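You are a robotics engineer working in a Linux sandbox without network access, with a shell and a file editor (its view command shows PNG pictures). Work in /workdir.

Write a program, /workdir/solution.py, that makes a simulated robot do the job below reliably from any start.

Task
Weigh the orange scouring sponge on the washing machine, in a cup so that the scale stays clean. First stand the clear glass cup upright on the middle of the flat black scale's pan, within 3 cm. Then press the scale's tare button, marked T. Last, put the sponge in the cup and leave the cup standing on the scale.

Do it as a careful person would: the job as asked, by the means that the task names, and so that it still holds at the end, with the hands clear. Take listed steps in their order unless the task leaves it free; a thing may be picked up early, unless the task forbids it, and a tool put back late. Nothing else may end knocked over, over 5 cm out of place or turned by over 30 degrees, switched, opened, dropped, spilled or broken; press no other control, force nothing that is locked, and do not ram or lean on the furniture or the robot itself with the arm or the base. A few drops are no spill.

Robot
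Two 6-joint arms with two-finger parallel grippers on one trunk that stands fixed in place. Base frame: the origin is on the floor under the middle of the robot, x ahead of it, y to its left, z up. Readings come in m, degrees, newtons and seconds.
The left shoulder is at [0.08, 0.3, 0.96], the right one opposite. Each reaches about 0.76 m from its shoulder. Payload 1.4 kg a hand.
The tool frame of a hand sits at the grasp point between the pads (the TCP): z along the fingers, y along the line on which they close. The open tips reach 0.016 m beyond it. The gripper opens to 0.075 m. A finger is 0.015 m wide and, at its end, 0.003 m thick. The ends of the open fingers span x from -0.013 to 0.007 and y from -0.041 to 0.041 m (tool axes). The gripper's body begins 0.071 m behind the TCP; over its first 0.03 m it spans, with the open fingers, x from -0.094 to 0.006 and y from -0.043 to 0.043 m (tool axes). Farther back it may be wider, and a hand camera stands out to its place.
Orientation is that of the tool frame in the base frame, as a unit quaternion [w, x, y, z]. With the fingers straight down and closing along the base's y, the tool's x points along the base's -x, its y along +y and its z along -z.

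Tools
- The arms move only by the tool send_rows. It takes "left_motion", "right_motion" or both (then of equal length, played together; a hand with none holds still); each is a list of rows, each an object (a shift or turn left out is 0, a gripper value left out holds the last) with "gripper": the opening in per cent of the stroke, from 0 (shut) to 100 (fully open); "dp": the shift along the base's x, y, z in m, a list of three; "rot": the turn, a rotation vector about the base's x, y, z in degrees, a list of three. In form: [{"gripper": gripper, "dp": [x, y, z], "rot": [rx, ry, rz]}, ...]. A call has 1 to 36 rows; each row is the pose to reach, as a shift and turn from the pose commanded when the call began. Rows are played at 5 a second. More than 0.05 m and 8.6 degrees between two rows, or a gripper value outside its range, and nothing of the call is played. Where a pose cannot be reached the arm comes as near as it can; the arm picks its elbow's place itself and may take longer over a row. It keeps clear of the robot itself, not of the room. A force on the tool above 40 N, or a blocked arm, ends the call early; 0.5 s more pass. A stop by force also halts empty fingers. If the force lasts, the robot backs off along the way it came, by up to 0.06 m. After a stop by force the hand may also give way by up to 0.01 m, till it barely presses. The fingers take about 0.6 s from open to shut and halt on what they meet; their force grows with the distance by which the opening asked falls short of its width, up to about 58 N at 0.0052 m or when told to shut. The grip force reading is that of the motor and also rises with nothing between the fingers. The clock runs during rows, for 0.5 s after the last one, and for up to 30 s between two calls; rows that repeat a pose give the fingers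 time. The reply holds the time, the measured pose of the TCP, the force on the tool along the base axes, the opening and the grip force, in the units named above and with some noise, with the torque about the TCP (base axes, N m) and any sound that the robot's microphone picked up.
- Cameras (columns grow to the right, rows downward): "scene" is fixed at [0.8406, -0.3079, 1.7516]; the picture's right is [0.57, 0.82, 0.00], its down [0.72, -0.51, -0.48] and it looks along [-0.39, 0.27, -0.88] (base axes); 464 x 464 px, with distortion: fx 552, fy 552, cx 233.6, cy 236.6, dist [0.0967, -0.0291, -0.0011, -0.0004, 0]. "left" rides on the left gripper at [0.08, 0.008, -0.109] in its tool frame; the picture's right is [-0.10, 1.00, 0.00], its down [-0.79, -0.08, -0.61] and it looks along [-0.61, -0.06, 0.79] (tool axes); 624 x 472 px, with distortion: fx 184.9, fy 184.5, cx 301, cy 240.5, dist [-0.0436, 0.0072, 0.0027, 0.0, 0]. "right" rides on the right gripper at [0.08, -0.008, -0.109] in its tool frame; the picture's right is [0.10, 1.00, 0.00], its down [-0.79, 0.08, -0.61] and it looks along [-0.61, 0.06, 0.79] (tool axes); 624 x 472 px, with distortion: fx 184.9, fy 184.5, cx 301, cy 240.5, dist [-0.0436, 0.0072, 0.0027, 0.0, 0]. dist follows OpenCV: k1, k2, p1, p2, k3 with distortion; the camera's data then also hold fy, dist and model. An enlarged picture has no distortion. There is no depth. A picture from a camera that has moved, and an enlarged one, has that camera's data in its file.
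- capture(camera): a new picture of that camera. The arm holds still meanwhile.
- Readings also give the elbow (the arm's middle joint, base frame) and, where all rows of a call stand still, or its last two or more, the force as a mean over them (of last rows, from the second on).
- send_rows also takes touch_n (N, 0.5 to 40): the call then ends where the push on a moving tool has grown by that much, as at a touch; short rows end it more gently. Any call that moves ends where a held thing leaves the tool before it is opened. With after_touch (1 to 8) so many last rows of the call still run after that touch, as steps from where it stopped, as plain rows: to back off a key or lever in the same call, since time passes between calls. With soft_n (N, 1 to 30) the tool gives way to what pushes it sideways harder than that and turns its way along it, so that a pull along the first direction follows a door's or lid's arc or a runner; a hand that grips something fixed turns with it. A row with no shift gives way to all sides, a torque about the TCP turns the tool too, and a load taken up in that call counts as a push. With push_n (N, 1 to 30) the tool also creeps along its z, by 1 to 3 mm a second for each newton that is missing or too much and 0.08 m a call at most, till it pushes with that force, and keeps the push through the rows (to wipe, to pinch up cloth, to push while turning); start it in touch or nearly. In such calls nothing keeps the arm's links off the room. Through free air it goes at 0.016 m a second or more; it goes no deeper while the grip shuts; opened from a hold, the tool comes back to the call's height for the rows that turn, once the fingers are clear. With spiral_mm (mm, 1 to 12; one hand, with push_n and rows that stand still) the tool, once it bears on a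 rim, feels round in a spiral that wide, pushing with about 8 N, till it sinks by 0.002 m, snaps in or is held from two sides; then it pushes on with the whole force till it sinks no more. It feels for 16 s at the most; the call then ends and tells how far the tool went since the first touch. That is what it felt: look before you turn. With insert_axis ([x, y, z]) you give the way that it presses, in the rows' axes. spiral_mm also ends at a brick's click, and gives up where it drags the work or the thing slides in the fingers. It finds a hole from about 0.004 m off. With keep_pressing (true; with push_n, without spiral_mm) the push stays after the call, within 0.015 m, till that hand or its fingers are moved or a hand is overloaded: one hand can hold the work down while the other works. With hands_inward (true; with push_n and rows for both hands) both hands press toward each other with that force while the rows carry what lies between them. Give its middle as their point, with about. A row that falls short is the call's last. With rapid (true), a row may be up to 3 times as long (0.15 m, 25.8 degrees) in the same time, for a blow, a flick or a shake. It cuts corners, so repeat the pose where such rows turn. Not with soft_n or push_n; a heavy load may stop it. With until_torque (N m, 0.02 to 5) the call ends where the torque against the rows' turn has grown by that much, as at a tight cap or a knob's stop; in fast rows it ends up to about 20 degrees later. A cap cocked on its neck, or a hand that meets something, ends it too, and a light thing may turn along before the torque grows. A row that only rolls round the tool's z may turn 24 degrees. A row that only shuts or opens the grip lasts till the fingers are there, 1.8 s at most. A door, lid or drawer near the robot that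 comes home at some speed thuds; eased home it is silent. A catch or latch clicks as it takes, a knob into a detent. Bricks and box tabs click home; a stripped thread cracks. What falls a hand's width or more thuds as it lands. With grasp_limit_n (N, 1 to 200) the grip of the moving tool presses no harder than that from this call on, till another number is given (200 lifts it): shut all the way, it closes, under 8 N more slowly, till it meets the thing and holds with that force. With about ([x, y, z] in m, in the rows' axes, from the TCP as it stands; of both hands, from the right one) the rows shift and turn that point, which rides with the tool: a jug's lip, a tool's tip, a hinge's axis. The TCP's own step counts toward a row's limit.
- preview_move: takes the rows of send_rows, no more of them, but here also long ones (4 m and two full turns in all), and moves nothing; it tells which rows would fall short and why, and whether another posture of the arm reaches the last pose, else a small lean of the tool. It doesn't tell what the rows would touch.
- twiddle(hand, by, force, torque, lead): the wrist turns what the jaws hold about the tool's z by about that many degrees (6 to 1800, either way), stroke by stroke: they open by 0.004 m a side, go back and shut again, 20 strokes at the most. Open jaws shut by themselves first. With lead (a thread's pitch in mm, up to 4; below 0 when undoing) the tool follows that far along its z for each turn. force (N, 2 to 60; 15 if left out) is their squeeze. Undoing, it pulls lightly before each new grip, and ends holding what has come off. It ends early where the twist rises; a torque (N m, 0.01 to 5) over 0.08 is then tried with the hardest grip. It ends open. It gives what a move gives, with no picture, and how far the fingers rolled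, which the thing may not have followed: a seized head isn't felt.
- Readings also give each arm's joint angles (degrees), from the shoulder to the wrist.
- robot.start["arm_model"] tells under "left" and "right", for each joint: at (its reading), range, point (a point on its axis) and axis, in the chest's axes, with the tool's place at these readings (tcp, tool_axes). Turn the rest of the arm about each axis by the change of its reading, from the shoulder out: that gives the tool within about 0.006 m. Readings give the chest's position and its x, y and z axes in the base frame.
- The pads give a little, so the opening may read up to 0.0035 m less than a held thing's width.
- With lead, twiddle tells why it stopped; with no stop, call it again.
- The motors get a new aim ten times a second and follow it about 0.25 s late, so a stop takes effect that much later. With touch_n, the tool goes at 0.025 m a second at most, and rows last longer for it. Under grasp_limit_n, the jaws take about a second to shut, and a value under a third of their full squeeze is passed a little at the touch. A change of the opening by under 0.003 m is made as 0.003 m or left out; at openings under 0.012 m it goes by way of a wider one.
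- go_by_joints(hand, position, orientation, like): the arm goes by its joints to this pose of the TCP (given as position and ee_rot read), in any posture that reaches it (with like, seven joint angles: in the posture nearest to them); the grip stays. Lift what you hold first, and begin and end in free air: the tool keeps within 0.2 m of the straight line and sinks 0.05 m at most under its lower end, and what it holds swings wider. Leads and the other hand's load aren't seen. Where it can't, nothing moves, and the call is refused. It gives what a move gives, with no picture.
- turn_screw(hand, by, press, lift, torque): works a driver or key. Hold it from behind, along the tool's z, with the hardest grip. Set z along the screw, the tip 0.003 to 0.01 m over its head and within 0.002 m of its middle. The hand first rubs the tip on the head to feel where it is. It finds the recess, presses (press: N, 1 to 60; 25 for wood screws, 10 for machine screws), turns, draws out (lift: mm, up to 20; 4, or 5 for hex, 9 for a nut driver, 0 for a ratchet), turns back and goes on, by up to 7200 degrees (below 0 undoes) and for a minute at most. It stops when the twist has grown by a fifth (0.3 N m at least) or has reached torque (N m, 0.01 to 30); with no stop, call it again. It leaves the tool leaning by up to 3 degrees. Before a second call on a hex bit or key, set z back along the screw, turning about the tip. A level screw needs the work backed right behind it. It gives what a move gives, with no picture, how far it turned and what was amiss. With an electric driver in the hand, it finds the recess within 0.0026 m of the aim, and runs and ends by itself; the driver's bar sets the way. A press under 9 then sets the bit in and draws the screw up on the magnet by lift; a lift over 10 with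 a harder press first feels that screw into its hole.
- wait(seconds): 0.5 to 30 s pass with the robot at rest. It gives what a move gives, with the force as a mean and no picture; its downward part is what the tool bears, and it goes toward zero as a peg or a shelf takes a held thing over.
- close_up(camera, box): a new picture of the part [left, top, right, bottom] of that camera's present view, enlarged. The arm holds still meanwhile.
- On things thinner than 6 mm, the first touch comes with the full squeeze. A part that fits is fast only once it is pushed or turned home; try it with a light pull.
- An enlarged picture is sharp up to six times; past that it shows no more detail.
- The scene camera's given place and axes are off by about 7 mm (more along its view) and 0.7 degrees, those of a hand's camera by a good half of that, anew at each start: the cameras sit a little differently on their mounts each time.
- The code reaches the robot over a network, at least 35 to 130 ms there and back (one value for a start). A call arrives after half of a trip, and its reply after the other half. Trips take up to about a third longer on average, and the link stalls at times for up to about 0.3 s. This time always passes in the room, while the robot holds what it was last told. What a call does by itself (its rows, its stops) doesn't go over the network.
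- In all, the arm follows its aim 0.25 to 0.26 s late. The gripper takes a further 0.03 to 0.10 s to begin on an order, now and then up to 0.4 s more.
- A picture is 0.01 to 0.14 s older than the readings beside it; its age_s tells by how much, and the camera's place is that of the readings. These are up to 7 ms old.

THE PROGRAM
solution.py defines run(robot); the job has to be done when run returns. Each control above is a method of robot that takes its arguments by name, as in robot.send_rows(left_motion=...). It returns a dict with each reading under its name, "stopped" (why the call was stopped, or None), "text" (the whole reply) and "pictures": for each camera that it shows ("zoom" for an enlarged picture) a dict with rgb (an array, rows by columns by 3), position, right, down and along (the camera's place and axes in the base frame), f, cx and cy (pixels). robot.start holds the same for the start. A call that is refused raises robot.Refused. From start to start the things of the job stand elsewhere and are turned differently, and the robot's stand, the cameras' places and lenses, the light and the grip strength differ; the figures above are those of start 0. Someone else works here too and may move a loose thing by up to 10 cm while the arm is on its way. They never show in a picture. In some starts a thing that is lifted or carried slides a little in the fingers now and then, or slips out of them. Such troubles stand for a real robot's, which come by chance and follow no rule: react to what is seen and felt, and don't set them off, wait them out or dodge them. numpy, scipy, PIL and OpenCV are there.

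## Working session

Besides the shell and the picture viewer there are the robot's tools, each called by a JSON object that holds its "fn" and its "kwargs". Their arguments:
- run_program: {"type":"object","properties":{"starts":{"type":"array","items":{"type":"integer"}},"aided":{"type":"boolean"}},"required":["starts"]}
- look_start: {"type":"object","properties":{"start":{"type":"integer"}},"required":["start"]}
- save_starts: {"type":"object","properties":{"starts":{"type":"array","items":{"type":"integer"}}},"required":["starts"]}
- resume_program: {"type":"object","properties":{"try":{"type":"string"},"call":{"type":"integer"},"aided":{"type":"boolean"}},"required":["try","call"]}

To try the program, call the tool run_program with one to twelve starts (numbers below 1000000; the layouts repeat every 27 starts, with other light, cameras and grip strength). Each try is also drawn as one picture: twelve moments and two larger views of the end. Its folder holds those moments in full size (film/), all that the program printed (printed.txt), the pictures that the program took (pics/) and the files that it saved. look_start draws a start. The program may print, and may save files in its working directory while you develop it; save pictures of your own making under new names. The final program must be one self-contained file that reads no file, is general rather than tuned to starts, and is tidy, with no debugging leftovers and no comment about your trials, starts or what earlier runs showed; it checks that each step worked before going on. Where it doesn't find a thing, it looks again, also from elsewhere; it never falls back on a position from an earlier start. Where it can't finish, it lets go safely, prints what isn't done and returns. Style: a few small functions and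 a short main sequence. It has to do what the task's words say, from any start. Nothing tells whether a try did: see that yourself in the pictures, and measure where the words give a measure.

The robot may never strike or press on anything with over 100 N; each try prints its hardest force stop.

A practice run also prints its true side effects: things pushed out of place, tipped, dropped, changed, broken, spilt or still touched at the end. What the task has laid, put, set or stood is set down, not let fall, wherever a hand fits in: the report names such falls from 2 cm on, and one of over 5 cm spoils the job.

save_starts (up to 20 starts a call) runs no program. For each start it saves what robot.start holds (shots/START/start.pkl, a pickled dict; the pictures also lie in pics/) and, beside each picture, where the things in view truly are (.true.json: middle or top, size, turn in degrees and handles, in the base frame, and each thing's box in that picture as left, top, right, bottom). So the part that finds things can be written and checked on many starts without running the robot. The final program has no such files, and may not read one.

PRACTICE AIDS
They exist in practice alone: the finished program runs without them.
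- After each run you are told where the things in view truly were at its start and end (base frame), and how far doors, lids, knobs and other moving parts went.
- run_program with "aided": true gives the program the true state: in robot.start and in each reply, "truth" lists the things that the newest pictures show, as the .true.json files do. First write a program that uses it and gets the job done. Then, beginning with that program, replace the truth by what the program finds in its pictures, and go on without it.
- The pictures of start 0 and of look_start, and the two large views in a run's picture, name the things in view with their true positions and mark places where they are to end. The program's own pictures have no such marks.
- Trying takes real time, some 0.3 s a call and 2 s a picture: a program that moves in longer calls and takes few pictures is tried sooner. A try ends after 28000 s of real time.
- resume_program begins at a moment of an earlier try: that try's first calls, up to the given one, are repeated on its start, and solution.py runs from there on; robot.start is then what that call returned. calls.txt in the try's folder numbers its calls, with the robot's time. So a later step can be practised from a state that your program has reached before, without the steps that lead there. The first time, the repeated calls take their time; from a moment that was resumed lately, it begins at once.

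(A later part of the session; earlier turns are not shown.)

View /workdir/dev/m.png

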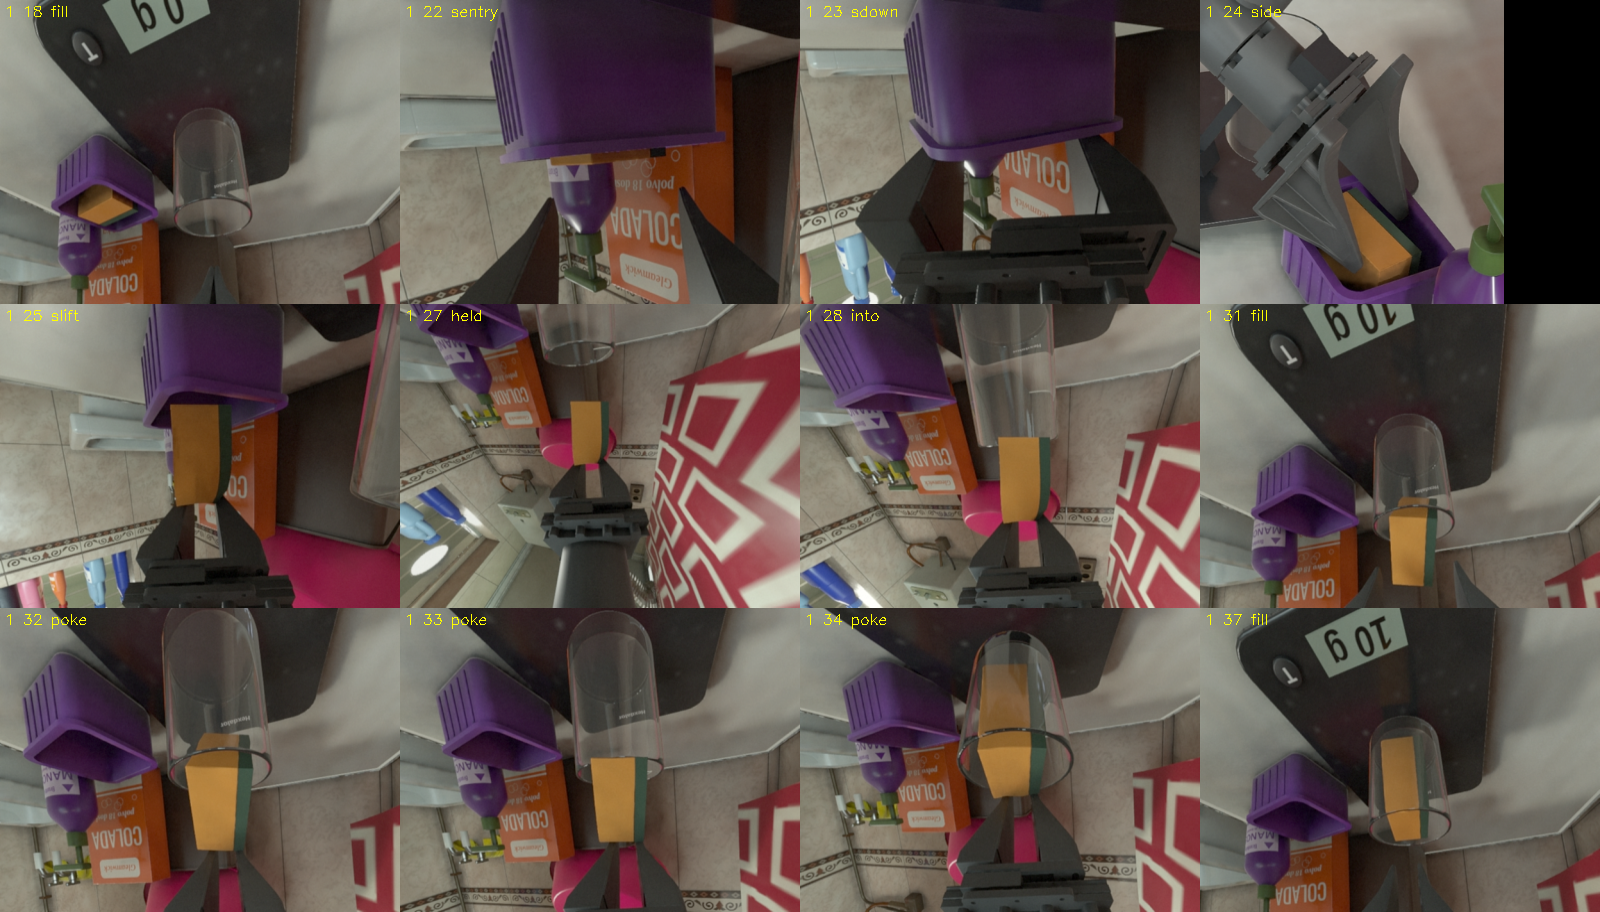

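```bash
cd /workdir && ls && cat mk.sh && wc -l src/*.py && cat src/a_head.py src/b_geo.py src/c_vis.py
```

```text
dev
mk.sh
pics
runs
shots
solution.py
src
src_ctx3
start0
#!/bin/bash
cd /workdir
if [ "$1" = final ]; then cat src/[a-f]_*.py | grep -v '^ *note(' > solution.py
else cat src/[a-f]_*.py src/note.py "${@:2}" > solution.py; fi
python3 -c "import ast;ast.parse(open('solution.py').read())" && wc -l solution.py
   34 src/a_head.py
   68 src/b_geo.py
  122 src/c_vis.py
  116 src/d_see.py
  164 src/e_hand.py
  342 src/f_task.py
   43 src/note.py
  889 total
"""Weighs the sponge in the glass: stands the glass on the scale, presses tare, puts the sponge in."""
import cv2
import numpy as np
from scipy import ndimage
from scipy.spatial.transform import Rotation

# Lengths are in metres, angles in degrees. A pose is a pair of a place and a matrix of axes.
UP = np.array([0.0, 0.0, 1.0])
TOP = 0.85

# The scale, about the middle of its plate, with x away from its display.
SCALE_SIZE, SCALE_HEIGHT = np.array([0.22, 0.17]), 0.018
DISPLAY = np.array([-0.086, 0.0]), np.array([0.024, 0.061])
PAN, TARE = np.array([0.018, 0.0, 0.0]), np.array([-0.086, -0.055, 0.003])

CUP_HEIGHT, CUP_RADIUS, CUP_FOOT, CUP_MASS = 0.0925, 0.039, 0.0342, 0.25

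# The sponge on its long edge, about the middle of its top, with x toward its green pad.
SPONGE_LENGTH, SPONGE_HEIGHT, SPONGE_TOP = 0.072, 0.063, TOP + 0.066
FOAM = np.array([-0.0042, 0.0]), np.array([0.029, SPONGE_LENGTH])
PAD = np.array([0.0145, 0.0]), np.array([0.0084, SPONGE_LENGTH])

# The hand, in tool axes; the lag of each joint behind its aim; the give of the three lifting joints per kg m.
OPEN = 0.075
TIP, CAMERA = np.array([0.007, 0.0, 0.015]), np.array([0.088, 0.0, -0.12])
FINGER = np.array([[0.0077, 0.0201, -0.045], [0.0073, 0.0069, -0.013], [0.0069, 0.0024, 0.0147],
                   [0.006, 0.0001, 0.0153], [-0.0054, -0.0004, 0.0129], [-0.0409, 0.0009, -0.03]])
JOINT_LAG, JOINT_GIVE = np.array([0.27, 1.0, 0.8, 0.65, 0.45, 0.35]), np.array([7.0, 7.0, 56.0])


class Unfinished(Exception):
    """A step that could not be done."""


# ---- Geometry

def unit(v):
    v = np.asarray(v, float)
    return v / np.linalg.norm(v, axis=-1, keepdims=True)


def apart(a, b):
    """Level distance between two places."""
    return np.linalg.norm((a - b)[:2])


def turn(axis, degrees):
    return Rotation.from_rotvec(np.radians(degrees) * unit(axis)).as_matrix()


def turn_between(a, b):
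    """The rotation vector that takes the axes a to the axes b."""
    return Rotation.from_matrix(b @ a.T).as_rotvec(degrees=True)


def ahead(heading, forward, left=0.0, up=0.0):
    return turn(UP, heading) @ [forward, left, up]


def placed(pose, points):
    return points @ pose[1].T + pose[0]


def grid(middle, reach, step):
    """Points on a level square round a place, rows along x and columns along y."""
    ticks = step * np.arange(-round(reach / step), round(reach / step) + 1)
    return middle + np.stack(np.meshgrid(ticks, ticks, [0.0], indexing="ij"), -1)[:, :, 0]


def block(middle, reach, height):
    """27 points that fill a block round a place."""
    return middle + (np.array(list(np.ndindex(3, 3, 3))) - 1) * [reach, reach, height]


def outside(xy, middle, size):
    """How far points lie outside a rectangle; below 0 within it."""
    return (abs(xy - middle) - size / 2).max(-1)


def strokes(corners, step):
    """Cuts a polyline into short directed strokes, (n, 2, 3)."""
    corners, out = np.asarray(corners, float), []
    for a, b in zip(corners, corners[1:]):
        line = np.linspace(a, b, max(1, round(np.linalg.norm(b - a) / step)) + 1)
        out.append(np.stack([line[:-1], line[1:]], 1))
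    return np.concatenate(out)


def rectangle(middle, size, step, radius=0.0):
    """Strokes counter-clockwise round a level rectangle with rounded corners."""
    corners = []
    for k, sign in enumerate([(1, 1), (-1, 1), (-1, -1), (1, -1)]):
        for a in np.radians(90 * k + np.linspace(0, 90, 5 if radius else 1)):
            corners.append([*(middle + sign * (size / 2 - radius) + radius * np.array([np.cos(a), np.sin(a)])), 0])
    return strokes(corners + corners[:1], step)


def ring(radius, height, count):
    a = np.linspace(0, 2 * np.pi, count + 1)
    return strokes(np.c_[radius * np.cos(a), radius * np.sin(a), np.full(count + 1, height)], 1.0)


# ---- Pictures

def project(pic, points):
    d = np.asarray(points) - pic["position"]
    depth = np.maximum(d @ pic["along"], 1e-3)
    x, y = d @ pic["right"] / depth, d @ pic["down"] / depth
    k1, k2, p1, p2, k3 = pic.get("dist", np.zeros(5))
    r2 = np.minimum(x * x + y * y, 9.0)
    g = 1 + r2 * (k1 + r2 * (k2 + r2 * k3))
    u = x * g + 2 * p1 * x * y + p2 * (r2 + 2 * x * x)
    v = y * g + p1 * (r2 + 2 * y * y) + 2 * p2 * x * y
    return np.stack([pic["cx"] + pic["f"] * u, pic["cy"] + pic.get("fy", pic["f"]) * v], -1)


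def reframe(pic, R, p):
    """The picture with its camera turned by R and then shifted by p."""
    return {**pic, "position": R @ pic["position"] + p, **{k: R @ pic[k] for k in ("right", "down", "along")}}


def take(robot, camera, view, points=None):
    """A new picture; enlarged to these points, as `view` shows them, if any are given."""
    if points is None:
        return robot.capture(camera=camera)["pictures"][camera]
    size = np.array(view["rgb"].shape[1::-1])
    uv = np.clip(project(view, np.reshape(points, (-1, 3))), 0, size)
    half = size / 2 * np.clip(max(1.15 * np.ptp(uv, axis=0) / size), 1 / 6, 1)
    middle = np.clip((uv.min(0) + uv.max(0)) / 2, half, size - half)
    return robot.close_up(camera=camera, box=[int(v) for v in (*(middle - half), *(middle + half))])["pictures"]["zoom"]


def sample(image, uv, beyond=np.nan):
    return ndimage.map_coordinates(image, [uv[..., 1], uv[..., 0]], order=1, cval=beyond)


def log_colours(rgb, blur=0.8):
    return np.log(cv2.GaussianBlur(rgb.astype(np.float32), (0, 0), blur) + 25)


def step_edge(image):
    """Strength of a step from dark to bright along a stroke's normal."""
    return lambda uv, n: sample(image, uv + n) - sample(image, uv - n)


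def colour_edge(pic):
    """Strength of any change of colour across a stroke."""
    planes = log_colours(pic["rgb"]).transpose(2, 0, 1)
    return lambda uv, n: np.sqrt(sum(step_edge(plane)(uv, n) ** 2 for plane in planes) / 3)


def fit_edges(pic, strength, least, model, spread, reaches, start=0.0):
    """Moves the strokes model(x) onto the picture's edges; x has zero mean and this spread.

    Returns x and the share of the strokes that then lie on an edge."""
    spread = np.asarray(spread, float)
    x = np.zeros(len(spread)) + start
    for reach in reaches:
        lines = model(x)
        ends = project(pic, lines)
        mid, n = project(pic, lines.mean(1)), unit((ends[:, 1] - ends[:, 0])[:, ::-1] * [-1, 1] + 1e-9)
        wide = np.maximum(2.5, reach * pic["f"] / np.linalg.norm(lines.mean(1) - pic["position"], axis=1))
        s = wide[:, None] * np.linspace(-1, 1, 4 * int(min(wide.max(), 60)) + 1)
        g = np.nan_to_num(strength(mid[:, None] + s[..., None] * n[:, None], n[:, None]))
        rows, k = np.arange(len(g)), (g * (1 - 0.4 * (s / wide[:, None]) ** 2)).argmax(1)
        found = g[rows, k] > least
        w = np.maximum(g - 0.6 * g[rows, k, None], 0) * (abs(s - s[rows, k, None]) < 2.1) + 1e-12
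        edge = mid + n * ((w * s).sum(1) / w.sum(1))[:, None]

        def miss(x):
            return np.sum((project(pic, model(x).mean(1)) - edge) * n, 1) / np.maximum(0.5, wide / 5)
        for _ in range(6):
            r = miss(x)
            J = np.stack([miss(x + 1e-3 * e) - r for e in np.diag(spread)], 1) * 1e3
            w = found / (1 + r * r) ** 1.5
            x = x - spread * np.linalg.solve(J.T @ (w[:, None] * J) + np.eye(len(x)), J.T @ (w * r) + x / spread)
    return x, np.mean(found & (abs(miss(x)) < 2))


def match(pic, image, near, reach, size, contrasts):
    """Score and pose of a level pattern that fits within `size`.

    contrasts(xy) lists pairs of its parts; of each pair the first is the brighter in the image."""
    step, best = size / 70, (0.0, (near, np.eye(3)))
    places = grid(near, reach + size / 2, step)
    plan = sample(image, project(pic, places), np.median(image)).astype(np.float32)
    for axes in (turn(UP, heading) for heading in range(0, 360, 4)):
        pairs = contrasts((grid(np.zeros(3), size / 2, step) @ axes)[..., :2])
        score = np.prod([np.maximum(cv2.filter2D(plan, -1, a / a.sum() - b / b.sum()), 0) for a, b in pairs], axis=0)
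        if score.max() > best[0]:
            best = score.max(), (places.reshape(-1, 3)[score.argmax()], axes)
    return best


def refine(pic, strength, least, outline, pose, depth):
    """Fits outline(pose) of a level thing to the edges, letting its distance be off by about `depth`.

    Returns its pose, the shift along the view that its size asks for, and the share that fits."""
    sight = unit(pose[0] - pic["position"])

    def moved(x):
        return pose[0] + [x[0], x[1], 0], turn(UP, x[2]) @ pose[1]
    x, share = fit_edges(pic, strength, least, lambda x: outline(moved(x)) + x[3] * sight,
                         [0.01, 0.01, 4, depth], [0.008, 0.005, 0.003, 0.002])
    return moved(x), x[3] * sight, share


def line_field(pic, blur):
    """At each pixel the doubled direction across the thin line there, of length 0 (none) to 1 (a clear one)."""
    slope, steps = (cv2.Sobel(image, -1, 1, 0) + 1j * cv2.Sobel(image, -1, 0, 1)
                    for image in (log_colours(pic["rgb"], blur), log_colours(cv2.medianBlur(pic["rgb"], 7), blur)))
    field, energy, steps = (ndimage.gaussian_filter(a.sum(2), blur) for a in (slope ** 2, abs(slope) ** 2, abs(steps) ** 2))
    return field / (energy + steps + 2 * np.percentile(energy, 25) + 1e-5)


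def best_place(pic, field, lines, places):
    """The mean agreement with the picture's lines, and the place, at which these strokes agree best."""
    places = places.reshape(-1, 3)
    ends = project(pic, places[:, None, None] + lines)
    way = (ends[..., 1, :] - ends[..., 0, :]) @ [1, 1j] + 1e-9
    score = -(sample(field, ends.mean(-2), 0) * np.conj(way / abs(way)) ** 2).real.mean(1)
    return score.max(), places[score.argmax()]
```

```bash
cd /workdir && cat src/d_see.py src/e_hand.py
```

```text
# ---- The things in the pictures. A camera is a Hand or the Scene.

class Scene:
    def __init__(self, robot):
        self.robot, self.view = robot, take(robot, "scene", None)

    def look(self, points=None):
        return take(self.robot, "scene", self.view, points)


def scale_strokes(scale, eye):
    """The scale's plate and display as seen from eye, dark on the same side of every stroke."""
    plate = placed(scale, rectangle(0, SCALE_SIZE, 0.006, 0.02))
    outward = np.cross(plate[:, 1] - plate[:, 0], UP)
    plate[..., 2] -= np.where(np.sum(outward * (eye - plate[:, 0]), 1) > 0, 0.004, 0.0005)[:, None]
    return np.concatenate([plate, placed(scale, rectangle(*DISPLAY, 0.004))[:, ::-1]])


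def spot_scale(camera, near, reach):
    """Pose of the dark plate with its bright display, or None."""
    def contrasts(xy):
        plate, display = outside(xy, 0, SCALE_SIZE), outside(xy, *DISPLAY)
        return (abs(plate - 0.01) < 0.006, plate < -0.004), (display < 0, abs(display - 0.007) < 0.004)
    pic = camera.look()
    image = log_colours(pic["rgb"]).mean(2)
    score, pose = match(pic, image, np.r_[near[:2], TOP + SCALE_HEIGHT], reach, 0.3, contrasts)
    pose, _, share = refine(pic, step_edge(image), 0.12, lambda pose: scale_strokes(pose, pic["position"]), pose, 0.02)
    note("scale", pic, camera, pose[0], score, share)
    return pose if score > 0.1 and share > 0.45 else None


def off_scale(scale, place):
    """How far a place lies beside the scale; below 0 over it."""
    return outside(((place - scale[0]) @ scale[1])[:2], 0, SCALE_SIZE)


def ground(scale, place):
    """The point on the scale's plate, or else on the machine's top, under a place."""
    return np.r_[place[:2], TOP + SCALE_HEIGHT * (off_scale(scale, place) < 0)]


def cup_strokes(foot, eye):
    """The lines of the upright glass about its foot, as seen from eye: rim, sides, floor and foot."""
    x, distance = unit((eye - foot) * [1, 1, 0]), apart(eye, foot)
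    cos = np.clip((CUP_FOOT + (CUP_RADIUS - CUP_FOOT) * (eye - foot)[2] / CUP_HEIGHT) / distance, 0, 1)
    sides = [strokes([CUP_FOOT * out, CUP_RADIUS * out + CUP_HEIGHT * UP], 0.006)
             for out in (cos * x + sign * np.sqrt(1 - cos ** 2) * np.cross(UP, x) for sign in (-1, 1))]
    base = ring(CUP_FOOT, 0, 32)
    return np.concatenate([ring(CUP_RADIUS, CUP_HEIGHT, 40), *sides, ring(0.032, 0.01, 20), base[base.mean(1) @ x > 0]])


def check_cup(camera, foot, least=0.48):
    """The glass's foot if an enlarged picture shows it close to this place, or None."""
    pic = camera.look(block(foot + CUP_HEIGHT / 2 * UP, 0.06, 0.065))
    lines, sight = cup_strokes(foot, pic["position"]), unit(foot - pic["position"])
    _, found = best_place(pic, line_field(pic, 2.0), lines, grid(block(foot, 0, 0.005)[:3, None, None], 0.018, 0.002))
    field = line_field(pic, 0.8)
    for step in (0.002, 0.001, 0.0005):
        score, found = best_place(pic, field, lines, grid(found + step * sight * np.arange(-3, 4, 1.5)[:, None, None, None], step, step / 2))
    note("cup", pic, camera, found, score)
    return found if score > least else None


def spot_cup(camera, scale, near, reach):
    """The foot of the upright glass within reach of a place, or None."""
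    pic = camera.look(block(ground(scale, near) + CUP_HEIGHT / 2 * UP, reach + 0.04, 0.05))
    pixel = np.linalg.norm(near - pic["position"]) / pic["f"]
    field, tiles = line_field(pic, max(0.8, 0.00135 / pixel)), grid(near, reach, 0.048).reshape(-1, 3)
    guesses = [best_place(pic, field, cup_strokes(tile, pic["position"])[::2], grid(tile, 0.024, 0.003))
               for tile in (ground(scale, tile) for tile in tiles)]
    note("cups", pic, camera, None, *sorted([g[0] for g in guesses])[::-1][:3])
    checked = (check_cup(camera, ground(scale, guess)) for _, guess in sorted(guesses, key=lambda g: -g[0])[:6])
    return next((foot for foot in checked if foot is not None), None)


def sponge_colours(pic):
    """1 where the picture has the sponge's orange, -1 where it has its dark green."""
    rgb = cv2.GaussianBlur(pic["rgb"].astype(np.float32), (0, 0), 1.0)
    hue, saturation, value = cv2.cvtColor(rgb, cv2.COLOR_RGB2HSV).transpose(2, 0, 1)
    orange = (abs(hue - 32) < 9.5) & (saturation > 0.55) & (value > 35)
    green = (rgb[..., 1] > 1.1 * np.sqrt(rgb[..., 0] * rgb[..., 2])) & (hue > 55) & (value < 100)
    return orange.astype(np.float32) - green


def spot_sponge(camera, near, reach):
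    """Pose of the sponge standing on its long edge within reach of a place, or None."""
    def contrasts(xy):
        foam, pad = outside(xy, *FOAM), outside(xy, *PAD)
        return (foam < 0, abs(foam - 0.003) < 0.003), (foam < 0, pad < 0)
    near = np.r_[near[:2], SPONGE_TOP]
    pic = camera.look(block(near, reach + 0.04, 0.01))
    colours, red = sponge_colours(pic), cv2.GaussianBlur(pic["rgb"][..., 0].astype(np.float32), (0, 0), 1.0)
    red = np.minimum(red / np.percentile(np.r_[red[colours > 0], 255], 85), 1.2)
    score, pose = match(pic, np.where(colours > 0, red ** 2, colours), near, reach, 0.1, contrasts)
    outline = rectangle(*FOAM, 0.002)[:, ::-1]
    pose, nearer, share = refine(pic, step_edge(red), 0.02, lambda pose: placed(pose, outline), pose, 0.003)
    note("sponge", pic, camera, pose[0] + nearer, score, share)
    return (pose[0] + nearer, pose[1]) if score > 0.45 and share > 0.6 else None


def covered(pic, points):
    """Mask of the smallest convex patch of the picture that holds these points."""
    hull = cv2.convexHull(np.clip(project(pic, np.reshape(points, (-1, 3))), -5000, 5000).astype(np.int32))
    return cv2.fillConvexPoly(np.zeros(pic["rgb"].shape[:2], np.uint8), hull, 1) > 0


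def sponge_at_cup(camera, foot):
    """How much of the glass the sponge fills in the picture, and how much sticks out, as shares of the glass."""
    pic = camera.look(block(foot + CUP_HEIGHT * 0.7 * UP, 0.065, 0.075))
    glass = covered(pic, foot + np.r_[ring(CUP_FOOT, 0, 24), ring(CUP_RADIUS + 0.002, CUP_HEIGHT + 0.002, 24)])
    patches, _ = ndimage.label(ndimage.binary_opening(sponge_colours(pic) > 0, iterations=3))
    sponge = np.isin(patches, patches[glass & (patches > 0)])
    note("fill", pic, camera, None, np.sum(sponge & glass) / glass.sum(), np.sum(sponge & ~glass) / glass.sum())
    return np.sum(sponge & glass) / max(1, glass.sum()), np.sum(sponge & ~glass) / max(1, glass.sum())


# ---- The arm

class Chain:
    """Closed-form kinematics of one arm, built from its arm model."""

    def __init__(self, model, chest):
        point, axis = np.array(model["point"]) + chest, np.array(model["axis"])
        tcp, axes = np.array(model["tcp"]) + chest, np.array(model["tool_axes"]).T
        along = np.linalg.lstsq(np.c_[axis[5], -axis[6]], point[6] - point[5], rcond=None)[0][0]
        wrist = point[5] + along * axis[5]
        self.base = np.r_[point[0][:2], point[1][2]]
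        self.ahead, *self.links = np.linalg.norm(np.diff([self.base, *point[[1, 3, 4]], wrist], axis=0), axis=1)
        self.wrist = axes.T @ (wrist - tcp)
        joints = [0, 1, 3, 4, 5, 6]
        self.low, self.high = np.array(model["range"])[joints].T + self.angles(tcp, axes) - np.array(model["at"])[joints]
        self.low[2] = 0.0

    def angles(self, p, R):
        """Joint angles for a pose, or for the nearest one that leaves the elbow a little bent."""
        upper, fore, link = self.links
        w = p + R @ self.wrist - self.base
        heading = np.arctan2(w[1], w[0])
        slope, swing, roll = Rotation.from_matrix(turn(UP, -np.degrees(heading)) @ R).as_euler("YXZ")
        slope %= 2 * np.pi
        out, up = np.hypot(*w[:2]) - self.ahead - link * np.sin(slope), w[2] - link * np.cos(slope)
        elbow = np.arccos(np.clip((out ** 2 + up ** 2 - upper ** 2 - fore ** 2) / (2 * upper * fore), -1, 0.995))
        lift = np.arctan2(out, up) - np.arctan2(fore * np.sin(elbow), upper + fore * np.cos(elbow))
        return np.degrees([heading, lift, elbow, slope - lift - elbow, -swing, roll])

    def pose(self, q):
        slopes = np.radians(np.cumsum(q[1:4]))
        R = turn(UP, q[0]) @ Rotation.from_euler("YXZ", [sum(q[1:4]), -q[4], q[5]], degrees=True).as_matrix()
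        w = ahead(q[0], self.ahead + self.links @ np.sin(slopes), 0, self.links @ np.cos(slopes))
        return self.base + w - R @ self.wrist, R

    def sag(self, q):
        """How far the joints give under a kilogram in the hand."""
        joints = self.ahead + np.cumsum([0, *(self.links[:2] * np.sin(np.radians(np.cumsum(q[1:3]))))])
        return np.r_[0, JOINT_GIVE * (apart(self.pose(q)[0], self.base) - joints), 0, 0]


class Hand:
    """One arm. Its pose p, R is the reading, corrected by what its camera has seen."""

    def __init__(self, robot, side):
        self.robot, self.side = robot, side
        self.chain = Chain(robot.start["arm_model"][side], np.array(robot.start["chest position"]))
        self.shift, self.tilt, self.mount = np.zeros(3), np.eye(3), np.zeros(3)
        self.read(robot.start)
        self.aim, self.load, self.taken_at = (self.p, self.R), 0.0, None
        self.lens = reframe(robot.start["pictures"][side], self.R.T, -self.R.T @ self.p)

    @property
    def p(self):
        return self.read_p + self.shift

    @property
    def R(self):
        return self.tilt @ self.read_R

    def read(self, reply):
        self.read_p = np.array(reply[f"{self.side}_position"])
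        self.read_R = Rotation.from_quat(np.roll(reply[f"{self.side}_ee_rot"], -1)).as_matrix()
        self.width, self.grip = reply[f"{self.side}_gripper_width"], reply[f"{self.side}_grasp_force"]
        self.heard = str(reply.get("heard"))
        note("reply", reply, self)

    def angles(self, p, R):
        return self.chain.angles(p - self.shift, self.tilt.T @ R)

    def reaches(self, poses, room=5):
        """Whether every joint keeps that many degrees from its limits at these poses."""
        q = np.array([self.angles(*pose) for pose in poses])
        return min(np.min(q - self.chain.low), np.min(self.chain.high - q), 0.4 * q[:, 2].min()) > room

    def bearing(self, p):
        return np.degrees(np.arctan2(*(p - self.shift - self.chain.base)[1::-1]))

    def send(self, rows, **options):
        """Plays rows. True if they only ended since something soft gave way between the fingers."""
        reply = self.robot.send_rows(**{f"{self.side}_motion": rows}, **options)
        self.read(reply)
        self.stopped = reply["stopped"]
        if self.stopped:
            self.aim = self.read_p, self.read_R
        return "left the tool" in str(self.stopped) and self.width > 0.002

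    def jaws(self, width, rows=3, **options):
        for _ in range(3):
            if not self.send([dict(gripper=100 * width / OPEN)] * rows, **options):
                break

    def rows_to(self, p, R, step):
        """Rows for a straight move. Each joint is led by its friction's lag, and let go at the end."""
        rot = turn_between(self.R, R)
        n = int(np.clip(np.ceil(max(np.linalg.norm(p - self.p) / step, np.linalg.norm(rot) / 4)), 1, 32))
        path = np.array([self.angles(self.p + t * (p - self.p), Rotation.from_rotvec(t * rot, True).as_matrix() @ self.R)
                         for t in np.linspace(0, 1, n + 1)])
        lead = JOINT_LAG * np.tanh(np.diff(path, axis=0) * min(n, 4) / 0.25)
        (p0, R0), rows = self.aim, []
        for q in [path[0] + 0.8 * lead[0], *(path[1:] + lead), path[-1] + lead[-1], path[-1]]:
            self.aim = self.chain.pose(np.clip(q - self.load * self.chain.sag(q), self.chain.low + 2, self.chain.high - 2))
            rows.append(dict(dp=(self.aim[0] - p0).tolist(), rot=turn_between(R0, self.aim[1]).tolist()))
        return rows

    def move(self, p, R, step=0.025):
        for _ in range(3):
            if not self.send(self.rows_to(p, R, step)):
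                break

    def settle(self, p, R, step=0.025, within=0.002):
        """Moves through free air until the hand is there, learning from its sag what load it bears."""
        for _ in range(4):
            self.move(p, R, step)
            if self.stopped or np.linalg.norm(p - self.p) < within:
                break
            self.load = np.clip(self.load + 6 * (p - self.p)[2], -0.05, 0.5)

    def view(self):
        return reframe(self.lens, self.R, self.p + self.R @ self.mount)

    def look(self, points=None):
        """A new picture with the camera's corrected place."""
        pic = take(self.robot, self.side, self.view(), points)
        now, on_tool = (np.c_[view["right"], view["down"], view["along"]] for view in (pic, self.lens))
        self.read_R = Rotation.from_matrix(now @ np.linalg.inv(on_tool)).as_matrix()
        self.read_p = pic["position"] - self.read_R @ self.lens["position"]
        return {**pic, **{k: self.view()[k] for k in ("position", "right", "down", "along")}}

    def finger_strokes(self):
        one = strokes(FINGER, 0.003) + [0, self.width / 2, 0]
        return placed((self.p, self.R), np.concatenate([one, one[:, ::-1] * [1, -1, 1]]))

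    def measure_mount(self):
        """Finds how the camera sits on the hand from where it sees the fingers. True if it did."""
        pic = self.look(self.finger_strokes())
        lines = self.finger_strokes()
        x, share = fit_edges(pic, colour_edge(pic), 0.06, lambda x: lines + x, [0.004] * 3, [0.01, 0.006, 0.003, 0.002, 0.002])
        note("mount", pic, self, None, share, *(1000 * self.R.T @ x))
        if share > 0.7:
            self.mount = self.mount - self.R.T @ x
        return share > 0.7

    def locate(self, scale):
        """Corrects the hand's pose by the scale's outline, wherever that has got to. True if it was found."""
        pic = self.look()
        lines, edge = scale_strokes(scale, pic["position"]) - self.p, step_edge(log_colours(pic["rgb"]).mean(2))

        def model(x):
            return placed((self.p + x[:3], Rotation.from_rotvec(x[3:]).as_matrix()), lines)
        for reach in (0.0, 0.105):
            fits = [fit_edges(pic, edge, 0.12, model, [0.01 + reach / 4] * 3 + [0.03] * 3,
                              [0.025, 0.02, 0.012, 0.008, 0.004, 0.002, 0.001], np.r_[start, 0, 0, 0])
                    for start in grid(np.zeros(3), reach, 0.035).reshape(-1, 3)]
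            x, share = max(fits, key=lambda fit: fit[1])
            if share > 0.6:
                break
        note("locate", pic, self, None, share, *(1000 * x[:3]), *np.degrees(x[3:]))
        if share > 0.42:
            back = Rotation.from_rotvec(-x[3:]).as_matrix()
            self.shift, self.tilt = self.shift - back @ x[:3], back @ self.tilt
        return share > 0.42
```

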